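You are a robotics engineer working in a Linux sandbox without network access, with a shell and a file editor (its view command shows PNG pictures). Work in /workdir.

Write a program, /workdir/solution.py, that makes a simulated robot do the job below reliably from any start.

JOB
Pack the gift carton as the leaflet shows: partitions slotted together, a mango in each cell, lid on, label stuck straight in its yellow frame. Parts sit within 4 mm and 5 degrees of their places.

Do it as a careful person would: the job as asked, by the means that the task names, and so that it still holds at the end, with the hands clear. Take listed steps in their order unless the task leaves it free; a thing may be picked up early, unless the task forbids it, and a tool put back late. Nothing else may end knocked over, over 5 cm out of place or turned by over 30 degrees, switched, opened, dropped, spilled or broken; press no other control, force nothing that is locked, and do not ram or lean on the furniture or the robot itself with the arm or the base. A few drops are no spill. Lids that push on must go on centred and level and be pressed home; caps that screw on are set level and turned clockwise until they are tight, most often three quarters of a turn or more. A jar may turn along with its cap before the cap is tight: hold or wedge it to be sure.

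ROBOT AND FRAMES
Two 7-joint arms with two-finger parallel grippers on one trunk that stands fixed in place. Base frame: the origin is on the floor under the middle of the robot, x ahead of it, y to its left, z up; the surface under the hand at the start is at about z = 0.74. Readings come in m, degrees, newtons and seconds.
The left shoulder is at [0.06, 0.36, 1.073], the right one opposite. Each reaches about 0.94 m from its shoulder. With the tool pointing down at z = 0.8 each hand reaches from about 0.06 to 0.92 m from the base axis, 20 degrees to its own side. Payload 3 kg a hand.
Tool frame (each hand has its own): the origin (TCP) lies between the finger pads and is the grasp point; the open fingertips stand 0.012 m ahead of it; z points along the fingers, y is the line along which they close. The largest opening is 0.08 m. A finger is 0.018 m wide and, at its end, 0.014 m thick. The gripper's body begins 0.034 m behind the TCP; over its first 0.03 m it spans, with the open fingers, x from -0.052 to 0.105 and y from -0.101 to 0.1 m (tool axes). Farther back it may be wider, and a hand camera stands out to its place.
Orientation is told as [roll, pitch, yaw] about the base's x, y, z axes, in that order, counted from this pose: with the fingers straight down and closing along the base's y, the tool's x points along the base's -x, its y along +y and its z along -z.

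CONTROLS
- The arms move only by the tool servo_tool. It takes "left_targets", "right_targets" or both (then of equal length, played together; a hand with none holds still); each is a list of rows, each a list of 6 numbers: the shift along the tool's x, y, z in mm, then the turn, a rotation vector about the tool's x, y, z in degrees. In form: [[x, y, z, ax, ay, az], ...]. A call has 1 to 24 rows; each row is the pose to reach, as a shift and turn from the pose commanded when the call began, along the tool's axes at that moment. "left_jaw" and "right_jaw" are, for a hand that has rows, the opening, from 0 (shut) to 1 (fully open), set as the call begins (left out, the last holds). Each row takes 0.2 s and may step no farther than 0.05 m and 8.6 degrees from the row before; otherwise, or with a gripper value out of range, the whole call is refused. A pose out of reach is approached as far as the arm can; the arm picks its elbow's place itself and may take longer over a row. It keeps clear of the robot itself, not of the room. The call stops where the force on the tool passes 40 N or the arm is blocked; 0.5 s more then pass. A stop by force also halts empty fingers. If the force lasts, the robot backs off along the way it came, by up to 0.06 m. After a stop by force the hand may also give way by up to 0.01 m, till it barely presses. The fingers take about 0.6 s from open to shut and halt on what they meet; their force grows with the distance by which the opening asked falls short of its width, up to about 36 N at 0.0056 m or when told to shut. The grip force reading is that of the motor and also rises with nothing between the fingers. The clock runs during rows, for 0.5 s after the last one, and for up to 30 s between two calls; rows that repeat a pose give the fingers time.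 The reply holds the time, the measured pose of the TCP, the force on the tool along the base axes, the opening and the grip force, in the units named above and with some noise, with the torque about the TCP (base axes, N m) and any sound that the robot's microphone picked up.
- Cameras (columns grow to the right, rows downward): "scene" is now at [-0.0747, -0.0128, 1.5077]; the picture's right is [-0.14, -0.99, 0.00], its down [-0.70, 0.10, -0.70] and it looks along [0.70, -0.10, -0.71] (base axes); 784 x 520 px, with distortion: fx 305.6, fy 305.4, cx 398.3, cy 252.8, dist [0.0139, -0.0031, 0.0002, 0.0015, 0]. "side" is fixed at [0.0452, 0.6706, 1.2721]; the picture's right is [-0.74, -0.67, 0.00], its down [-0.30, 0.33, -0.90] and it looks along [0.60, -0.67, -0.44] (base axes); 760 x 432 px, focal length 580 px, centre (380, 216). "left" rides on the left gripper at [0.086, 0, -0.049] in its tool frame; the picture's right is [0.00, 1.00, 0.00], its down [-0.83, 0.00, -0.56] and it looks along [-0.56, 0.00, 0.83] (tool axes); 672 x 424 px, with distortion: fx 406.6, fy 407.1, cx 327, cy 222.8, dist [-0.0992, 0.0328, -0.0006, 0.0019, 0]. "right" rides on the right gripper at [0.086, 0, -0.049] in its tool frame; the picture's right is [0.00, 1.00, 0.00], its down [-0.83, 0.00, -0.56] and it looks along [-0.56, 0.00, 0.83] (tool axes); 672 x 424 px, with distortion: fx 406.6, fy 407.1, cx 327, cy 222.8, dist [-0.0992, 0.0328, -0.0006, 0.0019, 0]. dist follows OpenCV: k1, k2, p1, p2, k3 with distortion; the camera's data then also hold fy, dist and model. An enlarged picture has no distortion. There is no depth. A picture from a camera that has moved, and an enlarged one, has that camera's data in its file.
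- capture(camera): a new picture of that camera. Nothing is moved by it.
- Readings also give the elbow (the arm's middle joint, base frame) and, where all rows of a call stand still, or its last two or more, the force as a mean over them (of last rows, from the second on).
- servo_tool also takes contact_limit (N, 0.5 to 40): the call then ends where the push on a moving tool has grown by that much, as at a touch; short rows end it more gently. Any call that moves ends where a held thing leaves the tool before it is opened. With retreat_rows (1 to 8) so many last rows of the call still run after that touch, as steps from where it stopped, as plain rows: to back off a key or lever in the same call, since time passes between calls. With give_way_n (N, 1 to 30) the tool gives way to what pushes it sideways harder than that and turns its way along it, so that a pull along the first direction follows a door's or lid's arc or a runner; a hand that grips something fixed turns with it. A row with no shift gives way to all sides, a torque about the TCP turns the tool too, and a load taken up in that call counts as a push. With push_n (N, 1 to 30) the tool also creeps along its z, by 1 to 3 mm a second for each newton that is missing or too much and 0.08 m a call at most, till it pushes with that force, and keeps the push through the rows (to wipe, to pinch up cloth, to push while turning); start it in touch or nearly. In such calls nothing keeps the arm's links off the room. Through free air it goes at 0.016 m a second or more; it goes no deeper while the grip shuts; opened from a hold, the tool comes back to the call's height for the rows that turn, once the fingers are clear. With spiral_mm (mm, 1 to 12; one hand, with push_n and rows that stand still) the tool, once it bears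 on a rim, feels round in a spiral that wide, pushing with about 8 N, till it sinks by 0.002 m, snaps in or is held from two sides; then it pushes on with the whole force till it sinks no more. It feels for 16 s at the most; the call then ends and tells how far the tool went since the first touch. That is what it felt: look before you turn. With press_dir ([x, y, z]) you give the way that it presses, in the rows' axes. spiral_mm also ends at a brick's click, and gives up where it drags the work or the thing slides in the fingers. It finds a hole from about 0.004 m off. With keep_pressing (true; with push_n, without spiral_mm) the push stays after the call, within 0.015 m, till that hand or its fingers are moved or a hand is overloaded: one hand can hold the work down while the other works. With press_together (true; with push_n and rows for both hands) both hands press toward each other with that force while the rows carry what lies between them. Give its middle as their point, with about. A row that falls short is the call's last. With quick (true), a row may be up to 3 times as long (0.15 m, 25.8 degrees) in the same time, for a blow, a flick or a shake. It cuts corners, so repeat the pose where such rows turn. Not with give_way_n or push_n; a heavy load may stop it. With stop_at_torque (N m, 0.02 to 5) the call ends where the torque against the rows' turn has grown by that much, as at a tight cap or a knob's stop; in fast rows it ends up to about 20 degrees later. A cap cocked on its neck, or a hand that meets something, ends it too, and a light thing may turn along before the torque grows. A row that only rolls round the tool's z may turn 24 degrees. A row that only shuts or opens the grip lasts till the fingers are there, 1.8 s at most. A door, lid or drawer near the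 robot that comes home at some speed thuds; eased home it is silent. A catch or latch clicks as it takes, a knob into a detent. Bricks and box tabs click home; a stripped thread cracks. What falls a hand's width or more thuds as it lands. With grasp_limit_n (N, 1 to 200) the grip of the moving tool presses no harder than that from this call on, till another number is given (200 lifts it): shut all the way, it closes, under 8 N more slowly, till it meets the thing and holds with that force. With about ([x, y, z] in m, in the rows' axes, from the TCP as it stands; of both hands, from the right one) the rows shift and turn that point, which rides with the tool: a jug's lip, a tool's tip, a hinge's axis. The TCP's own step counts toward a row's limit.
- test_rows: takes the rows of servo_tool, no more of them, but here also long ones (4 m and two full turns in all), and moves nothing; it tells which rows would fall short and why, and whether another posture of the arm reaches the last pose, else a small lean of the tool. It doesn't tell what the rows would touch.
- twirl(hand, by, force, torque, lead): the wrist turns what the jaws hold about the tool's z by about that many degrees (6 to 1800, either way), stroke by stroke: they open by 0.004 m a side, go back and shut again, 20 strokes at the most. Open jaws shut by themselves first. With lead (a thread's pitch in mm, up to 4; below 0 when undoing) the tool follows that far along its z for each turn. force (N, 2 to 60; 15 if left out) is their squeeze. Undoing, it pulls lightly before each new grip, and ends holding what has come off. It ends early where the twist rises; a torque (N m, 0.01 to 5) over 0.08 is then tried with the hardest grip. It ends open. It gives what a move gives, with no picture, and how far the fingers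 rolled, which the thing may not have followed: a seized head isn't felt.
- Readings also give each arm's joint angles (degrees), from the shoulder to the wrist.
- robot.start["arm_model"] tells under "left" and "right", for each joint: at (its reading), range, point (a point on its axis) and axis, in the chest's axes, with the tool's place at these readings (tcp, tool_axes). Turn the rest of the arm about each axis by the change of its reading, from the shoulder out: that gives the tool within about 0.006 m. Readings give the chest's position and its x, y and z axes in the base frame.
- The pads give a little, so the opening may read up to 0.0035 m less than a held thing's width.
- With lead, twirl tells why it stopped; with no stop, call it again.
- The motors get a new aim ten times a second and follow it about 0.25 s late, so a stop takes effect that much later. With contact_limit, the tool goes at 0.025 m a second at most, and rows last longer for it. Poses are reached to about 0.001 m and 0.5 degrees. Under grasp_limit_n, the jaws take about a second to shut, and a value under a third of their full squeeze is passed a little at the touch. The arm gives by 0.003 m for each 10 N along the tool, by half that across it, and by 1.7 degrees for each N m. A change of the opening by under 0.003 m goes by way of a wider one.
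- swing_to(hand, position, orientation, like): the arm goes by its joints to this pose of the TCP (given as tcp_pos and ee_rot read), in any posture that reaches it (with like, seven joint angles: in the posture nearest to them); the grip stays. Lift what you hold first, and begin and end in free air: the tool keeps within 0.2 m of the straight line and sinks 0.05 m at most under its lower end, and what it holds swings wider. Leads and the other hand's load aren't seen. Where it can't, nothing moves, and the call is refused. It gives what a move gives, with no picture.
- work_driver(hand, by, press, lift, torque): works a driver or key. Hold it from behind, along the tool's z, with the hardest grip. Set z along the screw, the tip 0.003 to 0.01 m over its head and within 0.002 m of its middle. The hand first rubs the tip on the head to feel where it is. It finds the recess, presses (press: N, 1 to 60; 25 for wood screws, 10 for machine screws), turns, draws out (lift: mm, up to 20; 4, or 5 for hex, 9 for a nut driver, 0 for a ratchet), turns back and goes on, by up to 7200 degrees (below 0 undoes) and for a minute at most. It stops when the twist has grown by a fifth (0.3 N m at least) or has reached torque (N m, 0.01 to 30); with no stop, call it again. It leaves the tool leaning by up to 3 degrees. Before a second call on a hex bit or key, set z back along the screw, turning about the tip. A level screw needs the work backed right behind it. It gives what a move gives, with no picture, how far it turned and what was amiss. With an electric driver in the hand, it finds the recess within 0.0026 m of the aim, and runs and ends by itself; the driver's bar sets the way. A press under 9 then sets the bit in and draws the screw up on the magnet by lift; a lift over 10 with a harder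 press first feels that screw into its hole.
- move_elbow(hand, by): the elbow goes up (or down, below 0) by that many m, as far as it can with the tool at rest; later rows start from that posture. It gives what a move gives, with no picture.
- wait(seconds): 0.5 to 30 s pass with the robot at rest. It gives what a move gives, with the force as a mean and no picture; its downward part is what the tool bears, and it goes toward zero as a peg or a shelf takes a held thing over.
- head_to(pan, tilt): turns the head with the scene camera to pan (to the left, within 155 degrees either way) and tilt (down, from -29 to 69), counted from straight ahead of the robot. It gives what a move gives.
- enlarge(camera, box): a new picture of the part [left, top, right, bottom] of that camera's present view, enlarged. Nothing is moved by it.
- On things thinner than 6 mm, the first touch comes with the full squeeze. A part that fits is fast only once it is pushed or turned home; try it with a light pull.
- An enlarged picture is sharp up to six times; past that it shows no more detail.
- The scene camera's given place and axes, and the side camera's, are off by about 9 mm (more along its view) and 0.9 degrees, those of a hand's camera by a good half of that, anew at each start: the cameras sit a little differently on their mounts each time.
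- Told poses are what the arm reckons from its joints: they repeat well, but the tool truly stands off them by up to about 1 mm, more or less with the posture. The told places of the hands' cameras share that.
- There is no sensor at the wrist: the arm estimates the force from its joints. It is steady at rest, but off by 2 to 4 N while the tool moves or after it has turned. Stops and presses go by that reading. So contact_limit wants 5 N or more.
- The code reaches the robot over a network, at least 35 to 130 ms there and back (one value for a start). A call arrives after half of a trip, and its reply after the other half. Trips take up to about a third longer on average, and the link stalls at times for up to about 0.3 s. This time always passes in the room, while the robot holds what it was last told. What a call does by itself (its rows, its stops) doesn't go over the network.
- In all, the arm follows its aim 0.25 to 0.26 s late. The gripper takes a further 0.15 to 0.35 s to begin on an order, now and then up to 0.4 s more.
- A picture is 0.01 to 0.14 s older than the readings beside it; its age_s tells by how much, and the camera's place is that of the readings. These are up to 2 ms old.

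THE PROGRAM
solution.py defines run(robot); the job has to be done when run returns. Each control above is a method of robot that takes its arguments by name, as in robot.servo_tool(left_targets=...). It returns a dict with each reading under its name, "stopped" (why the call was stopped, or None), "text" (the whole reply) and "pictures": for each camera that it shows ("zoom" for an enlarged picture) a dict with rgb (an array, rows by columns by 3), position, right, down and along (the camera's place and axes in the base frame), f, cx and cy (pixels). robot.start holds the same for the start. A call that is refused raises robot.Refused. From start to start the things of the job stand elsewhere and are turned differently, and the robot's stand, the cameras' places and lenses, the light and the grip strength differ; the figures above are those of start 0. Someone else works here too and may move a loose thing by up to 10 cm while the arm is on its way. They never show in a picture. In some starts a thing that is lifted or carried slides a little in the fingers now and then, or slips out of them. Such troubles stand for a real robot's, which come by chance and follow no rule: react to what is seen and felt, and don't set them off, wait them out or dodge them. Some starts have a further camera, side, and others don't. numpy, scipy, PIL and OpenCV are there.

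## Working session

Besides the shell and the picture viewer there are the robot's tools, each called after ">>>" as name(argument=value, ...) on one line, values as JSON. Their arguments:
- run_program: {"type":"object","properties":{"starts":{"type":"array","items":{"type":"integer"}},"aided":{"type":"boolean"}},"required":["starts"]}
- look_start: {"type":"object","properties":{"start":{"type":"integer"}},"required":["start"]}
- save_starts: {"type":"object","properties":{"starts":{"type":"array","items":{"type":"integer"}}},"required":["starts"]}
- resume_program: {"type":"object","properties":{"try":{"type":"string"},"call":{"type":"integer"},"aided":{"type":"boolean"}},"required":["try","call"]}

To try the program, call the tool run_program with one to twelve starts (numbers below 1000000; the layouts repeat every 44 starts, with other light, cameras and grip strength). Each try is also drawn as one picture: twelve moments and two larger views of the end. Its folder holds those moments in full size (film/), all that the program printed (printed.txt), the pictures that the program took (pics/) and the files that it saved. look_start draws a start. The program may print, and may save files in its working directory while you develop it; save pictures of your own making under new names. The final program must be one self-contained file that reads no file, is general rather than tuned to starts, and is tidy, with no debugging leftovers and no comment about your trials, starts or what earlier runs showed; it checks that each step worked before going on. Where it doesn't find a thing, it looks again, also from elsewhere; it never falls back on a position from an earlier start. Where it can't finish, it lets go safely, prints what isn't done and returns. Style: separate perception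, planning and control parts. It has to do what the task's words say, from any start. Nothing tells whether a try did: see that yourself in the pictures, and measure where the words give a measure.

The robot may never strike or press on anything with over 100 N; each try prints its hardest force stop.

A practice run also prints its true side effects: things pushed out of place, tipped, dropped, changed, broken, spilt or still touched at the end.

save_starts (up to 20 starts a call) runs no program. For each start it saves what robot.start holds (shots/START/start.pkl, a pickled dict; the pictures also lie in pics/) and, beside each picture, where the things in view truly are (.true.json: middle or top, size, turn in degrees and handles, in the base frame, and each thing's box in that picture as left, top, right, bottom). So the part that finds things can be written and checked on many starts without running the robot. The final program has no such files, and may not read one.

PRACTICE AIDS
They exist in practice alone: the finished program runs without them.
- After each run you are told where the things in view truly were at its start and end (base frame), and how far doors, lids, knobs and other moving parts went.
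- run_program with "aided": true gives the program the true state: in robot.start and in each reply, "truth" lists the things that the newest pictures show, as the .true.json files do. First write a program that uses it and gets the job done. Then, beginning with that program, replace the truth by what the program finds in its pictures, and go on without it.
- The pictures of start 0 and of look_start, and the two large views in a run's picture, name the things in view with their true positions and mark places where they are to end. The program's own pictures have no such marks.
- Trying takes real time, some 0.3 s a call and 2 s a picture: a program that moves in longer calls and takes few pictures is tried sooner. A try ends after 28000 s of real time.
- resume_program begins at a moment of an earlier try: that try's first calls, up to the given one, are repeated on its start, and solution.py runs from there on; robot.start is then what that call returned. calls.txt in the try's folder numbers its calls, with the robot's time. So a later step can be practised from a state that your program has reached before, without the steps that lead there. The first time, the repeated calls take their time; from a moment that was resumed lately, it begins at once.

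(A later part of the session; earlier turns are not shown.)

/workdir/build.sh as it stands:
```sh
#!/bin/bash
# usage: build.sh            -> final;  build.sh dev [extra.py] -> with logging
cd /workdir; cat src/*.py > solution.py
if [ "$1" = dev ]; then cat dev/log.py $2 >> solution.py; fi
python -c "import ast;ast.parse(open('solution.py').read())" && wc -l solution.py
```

```bash
cd /workdir && cat src/g_plan.py
```

```text
# ======================================================================================
# Planning
# ======================================================================================

POINTING_DOWN = np.diag([-1.0, 1.0, -1.0])
OUTWARD = {"left": 1, "right": -1}
REACH = 0.70            # the most that stretch() may be
WRIST_RANGE = 150       # either way from easy_yaw()
TRAVEL_Z = 0.915        # at this height a hand passes over the work, even if its load droops
MANGO_CARRY_Z = 0.875

PARTITION_GRIP = (0.066, 0.008)     # from the gripped end and under the top edge
PARTITION_WIDTHS = (0.001, 0.005)   # what the opening may read with one between the fingers
MANGO_GRIP_RISE = 0.008
LABEL_LEAN = -35        # of the fingers that pick the label; they then slope down toward the stand


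def tool_at(point, yaw=0.0, lean=(0, 0, 0)):
    return Pose(np.array(point, float), turn(lean) @ turn(UP * yaw) @ POINTING_DOWN)


def lifted(pose, z):
    return pose._replace(at=at_height(pose.at, z))


def bearing(side, point):
    x, y, _ = point - SHOULDERS[side]
    return math.degrees(math.atan2(y, x))


def easy_yaw(side, point):
    """The tool's yaw in the middle of the wrist's range."""
    return bearing(side, point) - 45 * OUTWARD[side]


def yaw_and_lean(side, tool):
    """Undoes tool_at; the yaw is counted the way the wrist has to turn."""
    hinge = np.cross(tool.axes[:, 2], UP)
    lean = hinge / max(np.linalg.norm(hinge), 1e-9) * math.degrees(math.acos(np.clip(-tool.axes[2, 2], -1, 1)))
    yaw = Pose(tool.at, turn(-lean) @ tool.axes @ POINTING_DOWN).yaw
    middle = easy_yaw(side, tool.at)
    return middle + wrap(yaw - middle), lean


def stretch(side, tool):
    """Distance from the shoulder to the wrist."""
    along = tool.axes[:, 2]
    flange = tool.at - 0.207 * along - SHOULDERS[side]
    return np.linalg.norm(flange - 0.088 * unit(flange - (flange @ along) * along))


def leaned(side, tool, pivot=None):
    """The tool leaning about pivot (else its TCP) just enough to be in reach."""
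    pivot = np.zeros(3) if pivot is None else tool.local(pivot)
    hinge = unit(np.cross(tool.at - SHOULDERS[side], UP)) @ tool.axes
    options = [tool.nudged([0, 0, 0, *(hinge * angle)], pivot) for angle in range(31)]
    return next((option for option in options if stretch(side, option) <= REACH), options[-1])


def viewpoint(side, target, yaw, distance):
    """Tool pose from which the hand's camera sees the target, clear of the fingers."""
    tool = tool_at(target, yaw)
    return leaned(side, tool.shifted(-tool.axes @ (distance * np.array([-0.5, 0, 0.866]) + CAMERA_IN_TOOL)), target)


def parking(side):
    return tool_at([0.45, 0.5 * OUTWARD[side], 1.05])


def nearer_side(point):
    return min(SHOULDERS, key=lambda side: apart(point, SHOULDERS[side]))


def straight_path(side, start, goal, step):
    (yaw, lean), (last_yaw, last_lean) = yaw_and_lean(side, start), yaw_and_lean(side, goal)
    count = max(1, math.ceil(np.linalg.norm(goal.at - start.at) / step),
                math.ceil((abs(last_yaw - yaw) + np.linalg.norm(last_lean - lean)) / 7.8))
    return [tool_at(start.at + (goal.at - start.at) * share, yaw + (last_yaw - yaw) * share,
                    lean + (last_lean - lean) * share) for share in np.arange(1, count + 1) / count]


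def search_spots(near):
    """Points to look at: near, then the rest of the table from there outward."""
    grid = [np.array([x, y, near[2]]) for x in (0.44, 0.63, 0.82) for y in np.linspace(-0.6, 0.6, 7)]
    return [near] + sorted(grid, key=lambda spot: apart(spot, near))


def partition_seat(carton, offset, side):
    """Top of the two-slot partition (offset None) or of a cross one, x toward the hand's camera."""
    height = FLOOR_Z + PARTITION_HEIGHT - RIM_Z
    if offset is None:
        return carton.then(Pose.level([0, 0, height], 180))
    return carton.then(Pose.level([offset, 0, height], 90 * OUTWARD[side]))


def partition_grip(partition, length):
    return partition.then(tool_at([length / 2 - PARTITION_GRIP[0], 0, -PARTITION_GRIP[1]], 180))


def between_fingers(tool, partition):
    """The standing partition's pose in the tool's frame, once the pads have centred it."""
    x, _, z = tool.local(partition.at)
    return Pose(np.array([x, 0, z]), np.diag([1.0, -1.0, -1.0]))


def partition_entry(seat, length):
    """Poses of the partition: the near end dips in first and finds its wall, then the far end follows."""
    corner = np.array([length / 2, 0, -PARTITION_HEIGHT])
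    steps = [(-4, 66, 2.5), (-4, 58, 2.5), (-4, 53, 2.5), (-1, 53, 2.5), (1.5, 53, 2.5), (1.3, 53, 1.2), (1, 53, 0),
             (0.5, 49, 0), (0.5, -4, 0)]
    return [seat.nudged([along, 0, up, 0, tilt, 0], corner) for along, up, tilt in steps]


def cell_pose(carton, cell):
    """Where a mango's centroid belongs, x toward its stem."""
    return carton.then(Pose.level([cell[0], cell[1] - MANGO_CENTROID, FLOOR_Z + MANGO_RISE - RIM_Z], -90))


def wall_tops(carton):
    """Points along the top edges of the seated partitions."""
    return np.vstack([partition_seat(carton, offset, "left").point(np.linspace(-0.11 * X, 0.11 * X, 110))
                      for offset in (None, SLOT_OFFSET, -SLOT_OFFSET)])


def beside_carton(carton, point, margin):
    return bool(np.all(np.abs(carton.local(point)[:2]) < np.divide(CARTON_SIZE, 2) + margin))


def mango_grip(side, mango, carton):
    """Where there is room, the hand faces so that the stem will point the leaflet's way."""
    point = mango.at + UP * MANGO_GRIP_RISE
    if beside_carton(carton, point, 0.105):
        point[2] = max(point[2], RIM_Z - 0.032)     # the gripper's body stays over the rim
    wanted = mango.yaw + (0 if side == "left" else 180)

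    def has_room(yaw):
        camera = tool_at(point, yaw).point(CAMERA_IN_TOOL)
        return (abs(wrap(yaw - easy_yaw(side, point))) < WRIST_RANGE and carton.local(camera)[0] < 0.22
                and (point[2] > RIM_Z or not beside_carton(carton, camera, 0.03)))

    yaw = next(filter(has_room, (wanted, wanted + 180)), facing_yaw(side, mango))
    return leaned(side, tool_at(point, yaw))


def facing_yaw(side, thing):
    """The tool's yaw along the thing's x, either way round, that has the camera on the robot's side."""
    middle = bearing(side, thing.at) - 30 * OUTWARD[side]
    return middle + wrap(thing.yaw - middle, 180)


def mango_release(side, carton, cell, stem_ahead=True):
    """The fingers do not fit into a cell beside a mango, so they open just over its walls."""
    walls = RIM_Z if cell[0] else FLOOR_Z + PARTITION_HEIGHT
    place = cell_pose(carton, cell).at if stem_ahead else carton.point([cell[0], cell[1] + MANGO_CENTROID, 0])
    return tool_at(at_height(place, walls + FINGERTIP + 0.0015), carton.yaw - 90 * OUTWARD[side])


def handover_spots(carton):
    """Patches of table in front of the board that both hands reach."""
    return [Pose.level(at_height(carton.point([-0.24, y, 0]), TABLE_Z), carton.yaw) for y in (0, 0.08, -0.08, 0.16)]


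def lid_seat(carton):
    return carton.shifted(UP * (CLOSED_Z - RIM_Z))


def lid_grip(side, lid, carton):
    """Across the handle, facing so that the wrist has the range to turn the lid straight."""
    def strain(grip):
        return max(abs(wrap(yaw_and_lean(side, tool)[0] - easy_yaw(side, tool.at)))
                   for tool in (grip, lid_seat(carton).then(lid.inverse().then(grip))))

    return min((lid.then(tool_at(UP * HANDLE_RISE, yaw)) for yaw in (90, -90)), key=strain)


def lid_entry(seat):
    """Poses of the lid: one corner dips first and hooks over the carton's, then the lid is laid level."""
    corner = np.array([LID_SIZE[0] / 2, -LID_SIZE[1] / 2, -LID_DEPTH])
    steps = [(4, 34, 4), (4, 26, 4), (4, 19, 4), (1, 19, 4), (-1.2, 19, 4), (-1.2, 19, 2), (-1.2, 19, 0), (-0.6, 15, 0)]
    return [seat.nudged([out, -out, up, tilt * 0.7, tilt * 0.7, 0], corner) for out, up, tilt in steps]


def label_skew(side, label):
    """How far the tool has to turn about its closing line to reach the label."""
    return next((skew for skew in range(20)
                 if stretch(side, finger_at(label, 42, 50, LABEL_LEAN, skew, 0.05)) < REACH), 20)


def finger_at(label, y, z, lean, skew, offset):
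    """Tool pose that has a fingertip at (y, z) mm in the label's frame.

    That fingertip's inner edge lies offset / 2 from the TCP along the tool's y.
    """
    tool = label.then(tool_at(np.array([0, y, z]) / 1000, 0, X * lean)).nudged([0, 0, 0, 0, -skew, 0])
    return tool.then(Pose.level([0, -offset / 2, -FINGERTIP]))


def label_scoop(label, skew, opening):
    """Tool poses: the lower finger passes under the tab and lifts it along the arc in which it bends."""
    steps = [(42, -22), (32, -22), (22.5, -22), (22.4, -18), (22.2, -14.5), (21.5, -11), (20.4, -7.7), (18.8, -4.5),
             (16.8, -1.5), (14.8, 1.5), (14.2, 5), (14, 8)]
    return [finger_at(label, y, z, LABEL_LEAN, skew, opening) for y, z in steps]


def label_pinch(label, skew, opening):
    return finger_at(label, 14, 8, LABEL_LEAN, skew, opening)


def label_roll_on(place, skew):
    """Tool poses: the free edge is set down on its line, and the label is rolled on from there."""
    edge = place.then(Pose.level(-Y * LABEL_SIZE[1] / 2))
    steps = [(20.7, 48.8, -25), (30.2, 43.1, -25), (39.7, 33.3, -25), (43.1, 26.9, -22), (45.1, 21.0, -18),
             (46.3, 15, -12), (45.3, 12, -6), (44.3, 11, 0)]
    return [finger_at(edge, y, z, lean, skew, 0) for y, z, lean in steps]


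def label_release(place, skew):
    """(opening, tool pose) pairs: one finger draws away from under the tab, then the other comes down on it."""
    steps = [(0.005, 11), (0.011, 11), (0.017, 11), (0.023, 9), (0.028, 5), (0.034, 1.5)]
    return [(opening, finger_at(place, 44.3 - 500 * LABEL_SIZE[1], height + 0.16 * skew, 0, skew, -opening))
            for opening, height in steps]


def label_presses(label):
    return [label.then(tool_at([x, y, FINGERTIP])) for y, xs in ((0, (-1, 1)), (-0.021, (1, -1)), (0.021, (-1, 1)))
            for x in np.multiply(xs, 0.011)]
```

```bash
cd /workdir && cat src/h_control.py
```

```text
# ======================================================================================
# Control
# ======================================================================================

class Trouble(Exception):
    """Something did not go as planned; the step may be tried again."""


def require(condition, trouble):
    if not condition:
        raise Trouble(trouble)
    return condition


class Hand:
    """One arm with its gripper and camera."""

    def __init__(self, robot, side):
        self.robot, self.side = robot, side
        self.mount = np.zeros(6)
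        self.taken_at = None        # tool pose at which the thing in the fingers was gripped
        self.least_width = 0.0
        self.read(robot.start)

    def read(self, reply):
        angles = Rotation.from_euler("xyz", reply[self.side + "_ee_rot"], degrees=True)
        self.tool = Pose(np.array(reply[self.side + "_tcp_pos"], float), angles.as_matrix() @ POINTING_DOWN)
        self.width = reply[self.side + "_gripper_width"]

    def servo(self, poses, opening=None, **limits):
        """One call of the servo; returns why it was stopped, if it was."""
        changes = [self.tool.inverse().then(pose) for pose in poses]
        limits[self.side + "_targets"] = [
            [*(change.at * 1000).tolist(), *Rotation.from_matrix(change.axes).as_rotvec(degrees=True).tolist()]
            for change in changes]
        if opening is not None:
            limits[self.side + "_jaw"] = min(1.0, opening / FULL_OPENING)
        reply = self.robot.servo_tool(**limits)
        self.read(reply)
        if self.taken_at is not None and (self.width < self.least_width or "left the tool" in str(reply["stopped"])):
            self.release(0.012)
            raise Trouble("it slipped out of the fingers")
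        return reply["stopped"]

    def follow(self, poses, opening=None, **limits):
        """Runs through the poses; returns why it was stopped, if it was."""
        poses = [*poses, poses[-1]]
        while poses:
            count = len(poses) if len(poses) <= 22 else 20
            stopped = self.servo(poses[:count], opening, **limits)
            if stopped:
                return stopped
            poses = poses[count:]
        return None

    def trace(self, poses, opening=None):
        stopped = self.follow(poses, opening)
        require(not stopped, f"the {self.side} arm was stopped: {stopped}")

    def go(self, goal, step=0.04, opening=None):
        self.trace(straight_path(self.side, self.tool, goal, step), opening)

    def settle(self, goal):
        """Goes to the goal and takes out what is left of the error."""
        self.go(goal, 0.02)
        self.go(goal)
        require(np.linalg.norm(self.tool.at - goal.at) < 0.003, f"the {self.side} arm fell short")

    def rise(self, z=TRAVEL_Z, step=0.04):
        if self.tool.at[2] < z - 0.005:
            self.go(lifted(self.tool, z), step)

    def travel(self, goal, opening=None, height=TRAVEL_Z):
        """Goes to the goal, over the top of the work."""
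        if apart(self.tool.at, goal.at) > 0.02:
            self.rise(height)
        if goal.at[2] < height:
            self.go(lifted(goal, height), opening=opening)
        self.go(goal, opening=opening)

    def feel(self, goal, force):
        """Goes slowly toward the goal until it touches something; returns the distance left."""
        self.follow(straight_path(self.side, self.tool, goal, 0.005), contact_limit=force)
        return np.linalg.norm(self.tool.at - goal.at)

    def take(self, grip, force, widths):
        """Comes down on the grip from just above and shuts the fingers on a thing of such a width."""
        self.go(grip.shifted(UP * 0.045))
        require(self.feel(grip, 8) < 0.003, "the fingers met something on their way down")
        self.go(grip)
        self.shut(force, widths)

    def shut(self, force, widths):
        self.servo([self.tool], 0.0, grasp_limit_n=force)
        require(widths[0] < self.width < widths[1], "the fingers did not close on it")
        self.taken_at, self.least_width = self.tool, widths[0]

    def release(self, by):
        self.taken_at = None
        self.servo([self.tool], self.width + by)

    def lower(self, place, force=6):
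        """Lowers what it holds until it rests, about at this tool pose."""
        self.travel(place.shifted(UP * 0.05))
        self.feel(place.shifted(-UP * 0.012), force)

    def set_down(self, place):
        self.lower(place)
        self.release(0.016)
        self.rise()

    def view(self):
        return View(self.robot.capture(camera=self.side)["pictures"][self.side], self.mount)

    def look(self, target, yaw=0.0, distance=0.33):
        self.travel(viewpoint(self.side, target, yaw, distance))
        return self.view()

    def park(self):
        if np.linalg.norm(self.tool.at - parking(self.side).at) > 0.02:
            self.travel(parking(self.side))


class Packer:
    """The job, step by step. A step that is tried again first looks how far it got."""

    def __init__(self, robot):
        self.robot = robot
        self.hands = {side: Hand(robot, side) for side in SHOULDERS}
        self.carton = None
        self.lid = None
        self.lane = None            # a free strip of the board beside the rack
        self.mangoes = []           # seen, but not packed yet
        self.setbacks = 0           # in the present step

    def run(self):
        steps = [
            ("finding the carton", self.get_bearings, 3),
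            ("the two-slot partition", lambda: self.fit_partition(None), 6),
            ("the far cross partition", lambda: self.fit_partition(SLOT_OFFSET), 6),
            ("the near cross partition", lambda: self.fit_partition(-SLOT_OFFSET), 6),
            ("a mango in each cell", self.pack_mangoes, 12),
            ("the lid", self.close_lid, 6),
            ("the label", self.stick_label, 4),
        ]
        while steps and self.persist(*steps[0]):
            steps.pop(0)
        for hand in self.hands.values():
            self.attempt("clearing the hands", hand.park)
        print("Not done: " + ", ".join(name for name, _, _ in steps) if steps else "The carton is packed.")

    def attempt(self, name, action):
        try:
            action()
            return True
        except (Trouble, self.robot.Refused) as trouble:
            print(f"{name}: {trouble}")
            return False

    def persist(self, name, step, tries):
        for self.setbacks in range(tries):
            if self.attempt(name, step):
                return True
            self.mangoes = []
            for hand in self.hands.values():
                self.let_go(hand)
        return False

    def let_go(self, hand):
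        """Puts what the hand holds back where it came from and lifts the hand clear."""
        if hand.taken_at is not None:
            self.attempt("putting it back", lambda: hand.set_down(hand.taken_at))
        if hand.tool.at[2] < TRAVEL_Z - 0.02 or hand.taken_at is not None:
            self.attempt("letting go", lambda: hand.release(0.012))
            self.attempt("lifting the hand", hand.rise)

    def use(self, side):
        """The hand of that side, once the other is out of its way."""
        for hand in self.hands.values():
            if hand.side != side:
                hand.park()
        return self.hands[side]

    def search(self, name, find, near, distance=0.38):
        """What find(view, spot) first finds, looking at near and then all over the table."""
        for spot in search_spots(near):
            found = find(self.use(nearer_side(spot + Y * 0.05)).look(spot, 0, distance), spot)
            if found:
                return found
        raise Trouble(f"{name} is nowhere to be seen")

    # ---- the carton ----

    def get_bearings(self):
        """Finds the carton and, on its rim, how each camera sits on its hand."""
        self.carton = self.search("the carton", lambda view, spot: find_carton(view, spot, 0.2, calibrated=False),
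                                  np.array([0.63, 0.0, RIM_Z]), 0.42)
        for side in ("right", "left"):
            hand, views = self.use(side), []
            hand.mount = np.zeros(6)
            for yaw, aside, distance in ((50, 0, 0.35), (0, 0.1, 0.38), (0, -0.1, 0.38), (-45, 0, 0.36), (-90, 0, 0.33)):
                view = hand.look(self.carton.at + Y * aside, yaw * OUTWARD[side], distance)
                views.append((view, find_carton(view, self.carton.at, 0.05, calibrated=False)))
            views = [(view, carton) for view, carton in views if carton]
            require(len(views) >= 4, "the carton's rim does not show well")
            hand.mount, self.carton = require(calibrate_mount(views), "the views of the carton disagree")

    def look_at_carton(self, hand, yaw=None):
        """Brings the carton's pose up to date and returns the view that showed it."""
        yaw = -90 * OUTWARD[hand.side] if yaw is None else yaw
        for distance, aside in ((0.33, 0), (0.42, 0), (0.42, -40 * np.sign(yaw or 1))):
            view = hand.look(self.carton.at, self.carton.yaw + yaw + aside, distance)
            carton = recheck_carton(view, self.carton)
            if carton:
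                moved, self.carton = apart(carton.at, self.carton.at), carton
                if moved < 0.02:
                    return view
        raise Trouble("the carton does not show where it was")

    def carry_over_carton(self, hand, goal, height=TRAVEL_Z):
        """Brings the load near the tool pose goal() and sees that the carton has not moved; returns the view."""
        hand.travel(lifted(goal().nudged([20, 0, 0, 0, 0, 0]), max(height, 0.89)), height=height)
        view = hand.view()
        if not carton_stays(view, self.carton):
            self.look_at_carton(hand, yaw_and_lean(hand.side, hand.tool)[0] - self.carton.yaw)
            hand.travel(lifted(goal(), height), height=height)
            view = hand.view()
        return view

    # ---- the partitions ----

    def fit_partition(self, offset):
        """Slots in the two-slot partition (offset None) or the cross one at that offset."""
        length = TWO_SLOT if offset is None else ONE_SLOT
        reaches = stretch("left", partition_grip(partition_seat(self.carton, offset, "left"), length)) < REACH - 0.01
        side = "left" if reaches else "right"
        hand = self.use(side)
        if self.setbacks and self.partition_is_in(hand, offset, length):
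            return
        held = self.take_partition(hand, length)
        for attempt in range(5):
            if self.slot_in(hand, held, offset, length, wary=attempt < 3):
                hand.release(0.012)
                require(self.partition_is_in(hand, offset, length), "it does not stand in its place")
                return
            hand.rise(step=0.015)
            held = self.square_partition(hand, length)
        raise Trouble("it does not go down")

    def take_partition(self, hand, length):
        """Grips a partition of that length in the rack; returns its pose in the hand."""
        rack = self.carton.point([0, 0.2, -0.02])
        for spot in (rack, rack + Y * 0.06, rack - X * 0.06):
            view = hand.look(spot)
            found = [pose for pose, its_length in find_partitions(view, spot, 0.09, self.carton.yaw)
                     if its_length == length and not beside_carton(self.carton, view.on_level(pose.at, BOARD_Z), 0.01)]
            for rough in sorted(found, key=lambda pose: apart(pose.at, self.carton.at)):
                hand.travel(partition_grip(rough, length).nudged([15, 0, -60, 0, 0, 0]), opening=0.018)
                partition = refine_partition(hand.view(), rough, length)
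                if partition:
                    self.lane = self.lane or partition.shifted(self.carton.axes @ (-0.016 * Y))
                    hand.take(partition_grip(partition, length), 200, PARTITION_WIDTHS)
                    return between_fingers(hand.tool, partition)
        raise Trouble("no such partition stands in the rack")

    def slot_in(self, hand, held, offset, length, wary):
        """Whether the held partition went down to its seat; a wary hand stops if it has slid in the fingers."""
        def entry():
            return [pose.then(held.inverse())
                    for pose in partition_entry(partition_seat(self.carton, offset, hand.side), length)]

        def has_slid(view):
            return wary and not corner_shows(view, hand.tool.then(held), length)

        hand.rise(step=0.02)
        if has_slid(hand.view()) or has_slid(self.carry_over_carton(hand, lambda: entry()[0])):
            return False
        first, *dip, home = entry()
        hand.settle(first)
        return not hand.follow(dip, contact_limit=20) and hand.feel(home, 6) < 0.011

    def square_partition(self, hand, length):
        """Lets the held partition settle on the board between loose fingers and grips it anew."""
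        hand.lower(partition_grip(self.lane, length), 18)
        hand.release(0.004)
        hand.go(lifted(hand.tool, partition_grip(self.lane, length).at[2]), 0.005)
        for _ in range(3):
            standing = hand.tool.then(partition_grip(Pose.level(np.zeros(3)), length).inverse())
            partition = locate_corner(hand.view(), standing, length, sideways=4, reach=60)
            if not partition or apart(partition.at, standing.at) < 0.004:
                break
            hand.go(hand.tool.nudged([1000 * hand.tool.local(partition_grip(partition, length).at)[0], 0, 0, 0, 0, 0]), 0.005)
        hand.shut(200, PARTITION_WIDTHS)
        return between_fingers(hand.tool, partition or standing)

    def partition_is_in(self, hand, offset, length):
        view = self.look_at_carton(hand, -45 * OUTWARD[hand.side])
        return stands_at(view, partition_seat(self.carton, offset, hand.side), length)

    # ---- the mangoes ----

    def pack_mangoes(self):
        hand = self.use("left")
        for _ in range(3 * len(CELLS)):
            view = self.look_at_carton(hand)
            empty = [cell for cell in CELLS if not holds_mango(view, cell_pose(self.carton, cell))]
            astride = covers_walls(view, wall_tops(self.carton))
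            if astride is not None:
                self.mangoes = find_mangoes(view, astride, 0.05, RIM_Z + 0.015) + self.mangoes
            if not empty:
                return
            hand = self.pack_mango(empty)
        raise Trouble("cells stay empty")

    def pack_mango(self, empty):
        """Brings one more mango into a cell; returns the hand that did it."""
        def sides_for(cell):
            return [side for side in SHOULDERS if stretch(side, mango_release(side, self.carton, cell)) <= REACH]

        def loose_mangoes(view, spot):
            return [mango for mango in find_mangoes(view, spot, 0.22) if not beside_carton(self.carton, mango.at, 0.01)]

        self.mangoes = self.mangoes or self.search("a mango", loose_mangoes, self.carton.point([0, 0.33, -0.04]))
        cell = min(empty, key=lambda cell: "left" in sides_for(cell))
        side = require(sides_for(cell), "a cell is out of reach")[0]
        self.mangoes.sort(key=lambda mango: (mango.at[2] < RIM_Z, apart(mango.at, SHOULDERS[side])))
        mango = self.mangoes.pop(self.setbacks // 2 % len(self.mangoes))
        if stretch(side, tool_at(mango.at + UP * MANGO_GRIP_RISE)) > REACH + 0.005:
            mango = self.bring_nearer(mango)
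        hand = self.use(side)
        mango = self.take_mango(hand, mango)
        stem = hand.taken_at.axes[:, 0] @ mango.axes[:, 0] * -OUTWARD[side]
        self.carry_over_carton(hand, lambda: mango_release(side, self.carton, cell, stem > 0), MANGO_CARRY_Z)
        release = mango_release(side, self.carton, cell, stem > 0)
        hand.go(release.shifted(UP * 0.04))
        require(hand.feel(release, 8) < 0.003, "the mango met something over its cell")
        hand.go(release)
        hand.release(0.008)
        return hand

    def bring_nearer(self, mango):
        """Lays a mango where either hand can take it upright; returns its new pose."""
        hand = self.use(nearer_side(mango.at))
        spots = handover_spots(self.carton)
        view = hand.look(spots[0].at + Y * 0.04, -90 * OUTWARD[hand.side])
        spot = require(next((spot for spot in spots if is_bare(view, spot, (0.045, 0.06))), None), "no room for it")
        self.take_mango(hand, mango)
        middle = spot.at + UP * MANGO_RISE
        hand.set_down(tool_at(middle + UP * MANGO_GRIP_RISE, spot.yaw - 90 * OUTWARD[hand.side]))
        return Pose.level(middle, spot.yaw - 90)

    def take_mango(self, hand, rough):
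        """Measures the mango from two places, grips it gently and lifts it; returns the pose it had."""
        def outline_from(tool, rough, opening=None):
            hand.travel(leaned(hand.side, tool, rough.at), opening)
            view = hand.view()
            near = min(find_mangoes(view, rough.at, 0.05, rough.at[2]), default=None,
                       key=lambda mango: apart(mango.at, rough.at))
            return view, require(near and outline_mango(view, near), "the mango is not where it was")

        aside = tool_at(rough.at, facing_yaw(hand.side, rough)).nudged([20, 70, -190, 0, 0, 0])
        first_view, first = outline_from(aside, rough, 0.068)
        above = tool_at(first.at, yaw_and_lean(hand.side, mango_grip(hand.side, first, self.carton))[0])
        view, mango = outline_from(above.nudged([8, 0, -170, 0, 0, 0]), first)
        crossing, miss = cross_sights([first_view, view], [first.at, mango.at])
        height = crossing[2] - 0.003        # an outline seen askew lies a little high
        require(miss < 0.005 and TABLE_Z + 0.01 < height < RIM_Z + 0.04, "the mango has moved")
        lying = min(TABLE_Z + MANGO_RISE, BOARD_Z + MANGO_RISE, key=lambda z: abs(z - height))
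        mango = mango._replace(at=view.on_level(mango.at, lying if height < lying + 0.008 else height))
        hand.take(mango_grip(hand.side, mango, self.carton), 10, (0.04, 0.064))
        hand.rise(MANGO_CARRY_Z, 0.02)
        return mango

    # ---- the lid ----

    def close_lid(self):
        def lid_at_any_height(view, spot):
            lids = (find_lid(view, spot, 0.22, z) for z in (BOARD_Z + LID_DEPTH, CLOSED_Z, RIM_Z + LID_DEPTH))
            return next(filter(None, lids), None)

        lid = self.search("the lid", lid_at_any_height, self.carton.point([-0.05, -0.33, -0.03]))
        hand = self.use("right" if lid.at[1] < self.carton.at[1] + 0.2 else "left")
        if beside_carton(self.carton, lid.at, 0.05):
            if not self.lid_is_home(hand):
                held = self.take_lid(hand, lid)
                hand.set_down(Pose.level(at_height(self.carton.point([-0.07, -0.3, 0]), BOARD_Z + LID_DEPTH),
                                         self.carton.yaw).then(held.inverse()))
                raise Trouble("it lay askew on the carton")
            return
        self.look_at_carton(hand)
        held = self.take_lid(hand, lid)
        before = locate_held_lid(hand.view(), hand.tool.then(held))
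        before = before and hand.tool.inverse().then(before)
        hand.rise(step=0.02)
        seat = lid_seat(self.carton)
        hand.travel(lid_entry(seat)[0].then(held.inverse()).shifted(UP * 0.02))
        now = before and locate_held_lid(hand.view(), hand.tool.then(before))
        if now:
            slide = hand.tool.then(before).inverse().then(now)
            if np.linalg.norm(slide.at) > 0.004 or slide.tilt > 2:
                held = held.then(slide)
        entry = [pose.then(held.inverse()) for pose in lid_entry(seat)]
        hand.settle(entry[0])
        require(not hand.follow(entry[1:], contact_limit=15), "it caught on the rim")
        require(hand.feel(seat.nudged([-0.6, 0.6, -6, 0, 0, 0]).then(held.inverse()), 10) < 0.011, "it did not go down")
        hand.release(0.025)
        require(self.lid_is_home(hand), "it is not home")

    def take_lid(self, hand, lid):
        """Grips the handle; returns the lid's pose in the hand."""
        for _ in range(3):
            above = lid_grip(hand.side, lid, self.carton).nudged([10, 0, -100, 0, 0, 0])
            hand.travel(above, opening=0.04)
            view, last = hand.view(), lid
            lid = require(refine_lid(view, last) or find_lid(view, last.at, 0.15, last.at[2]), "the lid is not where it was")
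            if apart(lid.at, last.at) < 0.01:
                break
        grip = lid_grip(hand.side, lid, self.carton)
        hand.take(grip, 200, (0.008, 0.02))
        held = grip.inverse().then(lid)
        return held.shifted(grip.local(hand.tool.at) * [-1, 0, -1])

    def lid_is_home(self, hand):
        seat = lid_seat(self.carton)
        view = hand.look(seat.point(FRAME_OFFSET * X), seat.yaw, 0.2)
        lid = refine_lid(view, seat) or find_lid(view, seat.at, 0.15, CLOSED_Z)
        self.lid = require(lid, "the lid does not show on the carton")
        return abs(lid.at[2] - CLOSED_Z) < 0.004 and lid.tilt < 1.5 and abs(wrap(lid.yaw - seat.yaw)) < 45

    # ---- the label ----

    def stick_label(self):
        hand = self.use("right")
        place, label = self.look_at_frame(hand)
        if not label:
            skew = self.take_label(hand)
            self.lay_label(hand, place, skew)
            place, label = self.look_at_frame(hand)
            require(label, "it does not lie on the lid")
        presses = label_presses(label)
        hand.travel(presses[0].shifted(UP * 0.02), opening=0.0)
        for press in presses:
            hand.go(press.shifted(UP * 0.008))
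            hand.feel(press.shifted(-UP * 0.004), 6)
            hand.go(press.shifted(UP * 0.008))
        place, label = self.look_at_frame(hand)
        off = place.inverse().then(require(label, "it does not lie on the lid"))
        print(f"The label is {1000 * apart(off.at, np.zeros(3)):.1f} mm and {abs(off.yaw):.1f} degrees off its place.")
        require(apart(off.at, np.zeros(3)) < 0.004 and abs(off.yaw) < 5, "it is not straight in its frame")

    def look_at_frame(self, hand):
        """The label's place on the lid, and the label if it lies there."""
        view = hand.look(self.lid.point(FRAME_OFFSET * X), self.lid.yaw, 0.2)
        level = Pose.level(at_height(self.lid.at, CLOSED_Z), self.lid.yaw)
        lid, support = fit_pose([view], FRAME, level, ON_LEVEL, (12, 6, 3, 2))
        self.lid = lid if support > 0.5 else require(find_lid(view, level.at, 0.15, CLOSED_Z), "the frame does not show")
        place = Pose.level(at_height(self.lid.point(FRAME_OFFSET * X), CLOSED_Z), self.lid.yaw)
        return place, find_label(view, place.at, 0.04, CLOSED_Z + 0.0005, LABEL)

    def take_label(self, hand):
        """Lifts the label's tab, pinches it and peels the label off; returns the tool's skew."""
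        def on_stand(view, spot, radius=0.15):
            return find_label(view, spot, radius, LABEL_Z, LABEL_CLEAR_OF_STAND)

        label = self.search("the label", on_stand, self.carton.point([0.12, -0.3, 0]), 0.3)
        self.use(hand.side)
        label = require(on_stand(hand.look(label.at, label.yaw, 0.2), label.at, 0.05), "the label is not where it was")
        skew = label_skew(hand.side, label)
        scoop = label_scoop(label, skew, 0.052)
        hand.travel(scoop[0].shifted(UP * 0.06), opening=0.052)
        hand.settle(scoop[0])
        hand.trace(scoop[1:])
        for opening in (0.04, 0.03, 0.02, 0.01, 0.0):
            hand.follow([label_pinch(label, skew, opening)] * 2, opening, grasp_limit_n=15)
        hand.taken_at, hand.least_width = hand.tool, -math.inf      # too thin to show in the opening
        hand.go(hand.tool.shifted(label.axes @ [0, -0.02, 0.05]), 0.005)
        hand.rise(TRAVEL_Z + 0.02)
        return skew

    def lay_label(self, hand, place, skew):
        path = label_roll_on(place, skew)
        hand.go(path[0].shifted(UP * 0.06))
        hand.settle(path[0].shifted(UP * 0.006))
        hand.taken_at = None
        hand.trace(path)
        for opening, pose in label_release(place, skew):
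            hand.trace([pose] * 2, opening)
        hand.go(hand.tool.shifted(UP * 0.03), 0.005)


def run(robot):
    Packer(robot).run()
```

```bash
cd /workdir && for f in dev/log.py dev/lib.py dev/ed.py dev/sl.py dev/x_drop.py dev/t10.py dev/t11.py last.sh; do echo "### $f"; cat $f; done; ls runs | tail -30
```

```text
### dev/log.py


# ---- dev logging ----
import pickle, sys as _sys
class _Spy:
    def __init__(s, robot):
        s.robot = robot; s.start = robot.start; s.Refused = robot.Refused; s.log = []; s.pics = []; s.last = robot.start; s.note('start', robot.start)
    def where(s):
        f = _sys._getframe(); out = []
        while f:
            if f.f_code.co_filename == _Spy.where.__code__.co_filename and f.f_code.co_name not in ('where', 'call', 'run', 'attempt', 'persist', '<lambda>', 'servo', 'follow', 'trace'): out.append(f.f_code.co_name)
            f = f.f_back
        return '/'.join(out[::-1])
    def note(s, tag, r): s.log.append((tag, {k: v for k, v in r.items() if k not in ('pictures', 'arm_model')}))
    def __getattr__(s, name):
        def call(**kw):
            r = getattr(s.robot, name)(**kw); tag = s.where(); s.note(tag, r)
            if name == 'capture':
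                cam = kw['camera']; p = dict(r['pictures'][cam]); p['rgb'] = cv2.imencode('.png', p['rgb'])[1]; h = s.packer.hands[cam]
                s.pics.append(dict(tag=tag, cam=cam, pic=p, p=h.tool.at, R=h.tool.axes, w=h.width, truth=r.get('truth', []), mount=h.mount, call=len(s.log) - 1, carton=s.packer.carton and tuple(s.packer.carton)))
            return r
        return call
def run(robot):
    spy = _Spy(robot); spy.packer = Packer(spy)
    try: _main(spy.packer)
    finally:
        pickle.dump(spy.log, open('log.pkl', 'wb')); pickle.dump(spy.pics, open('pics.pkl', 'wb'))
def _main(packer): packer.run()
### dev/lib.py
import sys,time,glob; sys.path.insert(0,'/workdir/dev')
from data import *
for f in sorted(glob.glob('/workdir/src/[a-g]_*.py')): exec(compile(open(f).read(),f,'exec'))
np.set_printoptions(precision=2,suppress=True,linewidth=200)
M=pickle.load(open('/workdir/dev/mounts.pkl','rb'))
def V(s,e): return View(e['pic'],M.get((s,e['cam']),np.zeros(6)))
def run_dir(n,s): return glob.glob(f'/workdir/runs/{n:03d}_start{s}')[0]
def P_(n,s,tag=''):
    out=[e for e in pickle.load(open(run_dir(n,s)+'/pics.pkl','rb')) if tag in e['tag']]
    for e in out: e['pic']['rgb']=cv2.imdecode(e['pic']['rgb'],1); e['v']=View(e['pic'],e['mount'])
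    return out
def L_(n,s): return pickle.load(open(run_dir(n,s)+'/log.pkl','rb'))
### dev/ed.py
def sub(f,a,b):
    f='/workdir/src/'+f; s=open(f).read(); assert s.count(a)==1,(f,a,s.count(a)); open(f,'w').write(s.replace(a,b))
def between(f,a,b,new):
    f='/workdir/src/'+f; s=open(f).read(); assert s.count(a)==1,(f,a,s.count(a)); i=s.index(a); j=s.index(b,i+1) if b else len(s); open(f,'w').write(s[:i]+new+s[j:])
### dev/sl.py
from lib import *
def show_log(n,s,a,b,names,side,only=None):
    for i,(tag,r) in enumerate(L_(n,s)):
        if a<=i<=b and 't' in r and (only is None or any(k in tag for k in only)):
            p=np.array(r[side+'_tcp_pos']); out=[]
            for name in names.split(','):
                ts=[t for t in r['truth'] if (name==t['name'] if name=='gift carton' else name in t['name'])]
                t=min(ts,key=lambda t:np.linalg.norm(np.array(t['centre'])-p)) if ts else None
                out.append(t and f"{(np.array(t['centre'])*1000).round().astype(int)} {t['yaw']:.0f} t{t['tilt']}")
            print(i,tag[-26:],f"{r['t']:.0f}",(p*1000).round().astype(int),r[side+'_gripper_width'],np.round(r[side+'_ft_force']).astype(int),(r['stopped'] or '')[:7],*out)
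if __name__=='__main__':
    a=sys.argv; show_log(int(a[1]),int(a[2]),int(a[3]),int(a[4]),a[5],a[6],a[7].split(',') if len(a)>7 else None)
### dev/x_drop.py
class _Dropped(Exception): pass
def _arm(packer, T):
    """drop whatever is held after T seconds of carrying"""
    state = dict(t=0.0, on=True)
    for hand in packer.hands.values():
        def servo(poses, opening=None, hand=hand, **kw):
            if state['on'] and hand.taken_at is not None:
                dur = 0.2 * len(poses)
                if state['t'] + dur > T:
                    k = int((T - state['t']) / 0.2); state['on'] = False
                    if k: Hand.servo(hand, poses[:k], opening, **kw)
                    hand.taken_at = None
                    Hand.servo(hand, (poses[k:] + [poses[-1]] * 3)[:4], hand.width + 0.014, **kw)
                    raise Trouble('dropped by test')
                state['t'] += dur
            return Hand.servo(hand, poses, opening, **kw)
        hand.servo = servo
    return state
def _rng(packer, salt=0):
    s = packer.robot.start
    return np.random.default_rng([salt, int(s['pictures']['scene']['rgb'][::7, ::7].sum())])
### dev/t10.py
from lib import *
CASES=[(15,1),(16,1),(17,0),(18,0),(19,1),(20,0),(22,0),(23,1),(25,1),(15,0),(16,0),(19,0),(21,1)]
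def case(s,k):
    P=P_(28,s,'survey')[4*k:4*k+4]; return [e['v'] for e in P],Pose(*P[0]['carton']),P
def box(pose,length,z0=-PARTITION_HEIGHT/2):
    o=Outline.rectangle((length,PARTITION_HEIGHT),0.004); return pose.point(np.c_[o.points[:,0],0*o.points[:,0],o.points[:,1]+z0+PARTITION_HEIGHT/2])
if __name__=='__main__':
  for s,k in CASES[:5]:
    vs,c,P=case(s,k); t0=time.time()
    E=edges_in_space(vs); ev=EdgeEvidence(vs); sup=ev.support(E[:,0],E[:,1],16)
    print(s,[len(straight_edges(v)) for v in vs],len(E),[(sup>t).sum() for t in(.4,.5,.6,.7)],round(time.time()-t0,1))
    res=[]
    for e in E[sup>.55]:
        m,a=cards_on_edge(e,0.235); sc=ev.of_cards(m,a,0.235); i=sc.argmax(); res.append((sc[i],m[i],a[i]))
    res.sort(key=lambda r:-r[0]); seen=[]
    for sc,m,a in res:
        if all(np.linalg.norm(m-o)>.012 for o in seen) and len(seen)<7:
            seen.append(m); print('  ',round(sc,2),c.local(m)*1000,'yaw',round(Pose(m,a).yaw),'lean',round(Pose(m,a).tilt))
    print('   truth',[(c.local(t['centre'])*1000).round() for t in P[1]['truth'] if 'slot' in t['name']],round(time.time()-t0,1))
### dev/t11.py
from t10 import *
def known_lines(c,seated):
    x,y=np.divide(CARTON_SIZE,2)-0.0015; cs=np.array([[x,y],[x,-y],[-x,-y],[-x,y]])
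    L=[c.point([[*a,z],[*b,z]]) for z in (0,0.75-RIM_Z) for a,b in zip(cs,np.roll(cs,1,0))]
    for o in seated: L+=list(long_edges(partition_seat(c,o,'left'),0.2))
    return np.array(L)
if __name__=='__main__':
  for s,k in CASES[int(sys.argv[1]):int(sys.argv[2])]:
    vs,c,P=case(s,k); t0=time.time()
    T=[t for t in P[1]['truth']+P[0]['truth']+P[3]['truth'] if 'slot' in t['name']]; T=list({tuple(t['centre']):t for t in T}.values())
    n=sum(abs(t['centre'][2]-.778)<.0015 and t['tilt']<2 for t in T)
    F=find_loose_partitions(vs,known_lines(c,[None,SLOT_OFFSET,-SLOT_OFFSET][:n]))
    print(s,k,round(time.time()-t0),'s; loose',len(T)-n)
    for o,p,s1,s0,top,l in sorted(F,key=lambda f:-f[0]*f[1]*f[2])[:4]:
        m=top.point([0,0,-.026]); t=min(T,key=lambda t:np.linalg.norm(m-t['centre'])); d=(m-t['centre'])*1000
        print(f'   {o*p*s1:.2f} o{o:.2f} p{p:.2f} s{s1:.2f}/{s0:.2f} {l} tilt {top.tilt:.0f}', (t['name'][:3],d.round(),t['tilt']) if np.linalg.norm(d)<12 else c.local(m)*1000//1)
### last.sh
#!/bin/bash
# usage: last.sh [skip] [count] [cols] [scale] [run]
R=${5:-$(ls -d runs/* | sort | tail -1)}
F=$(ls $R/pics/*.png | grep -v '/000_' | tail -n +$((${1:-0}+1)) | head -${2:-8})
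echo $R $(for f in $F; do basename $f; done)
python3 mont.py /tmp/m.png ${3:-2} ${4:-1.0} $F
021_start2
021_start24
021_start3
021_start4
021_start6
021_start7
022_start1
023_start10
023_start11
023_start12
023_start13
023_start14
023_start7
023_start8
023_start9
024_start9
025_start9
026_start9
027_start10
027_start12
028_start15
028_start16
028_start17
028_start18
028_start19
028_start20
028_start21
028_start22
028_start23
028_start25
```

```bash
cd /workdir && ./build.sh dev
```

```text
1494 solution.py
```

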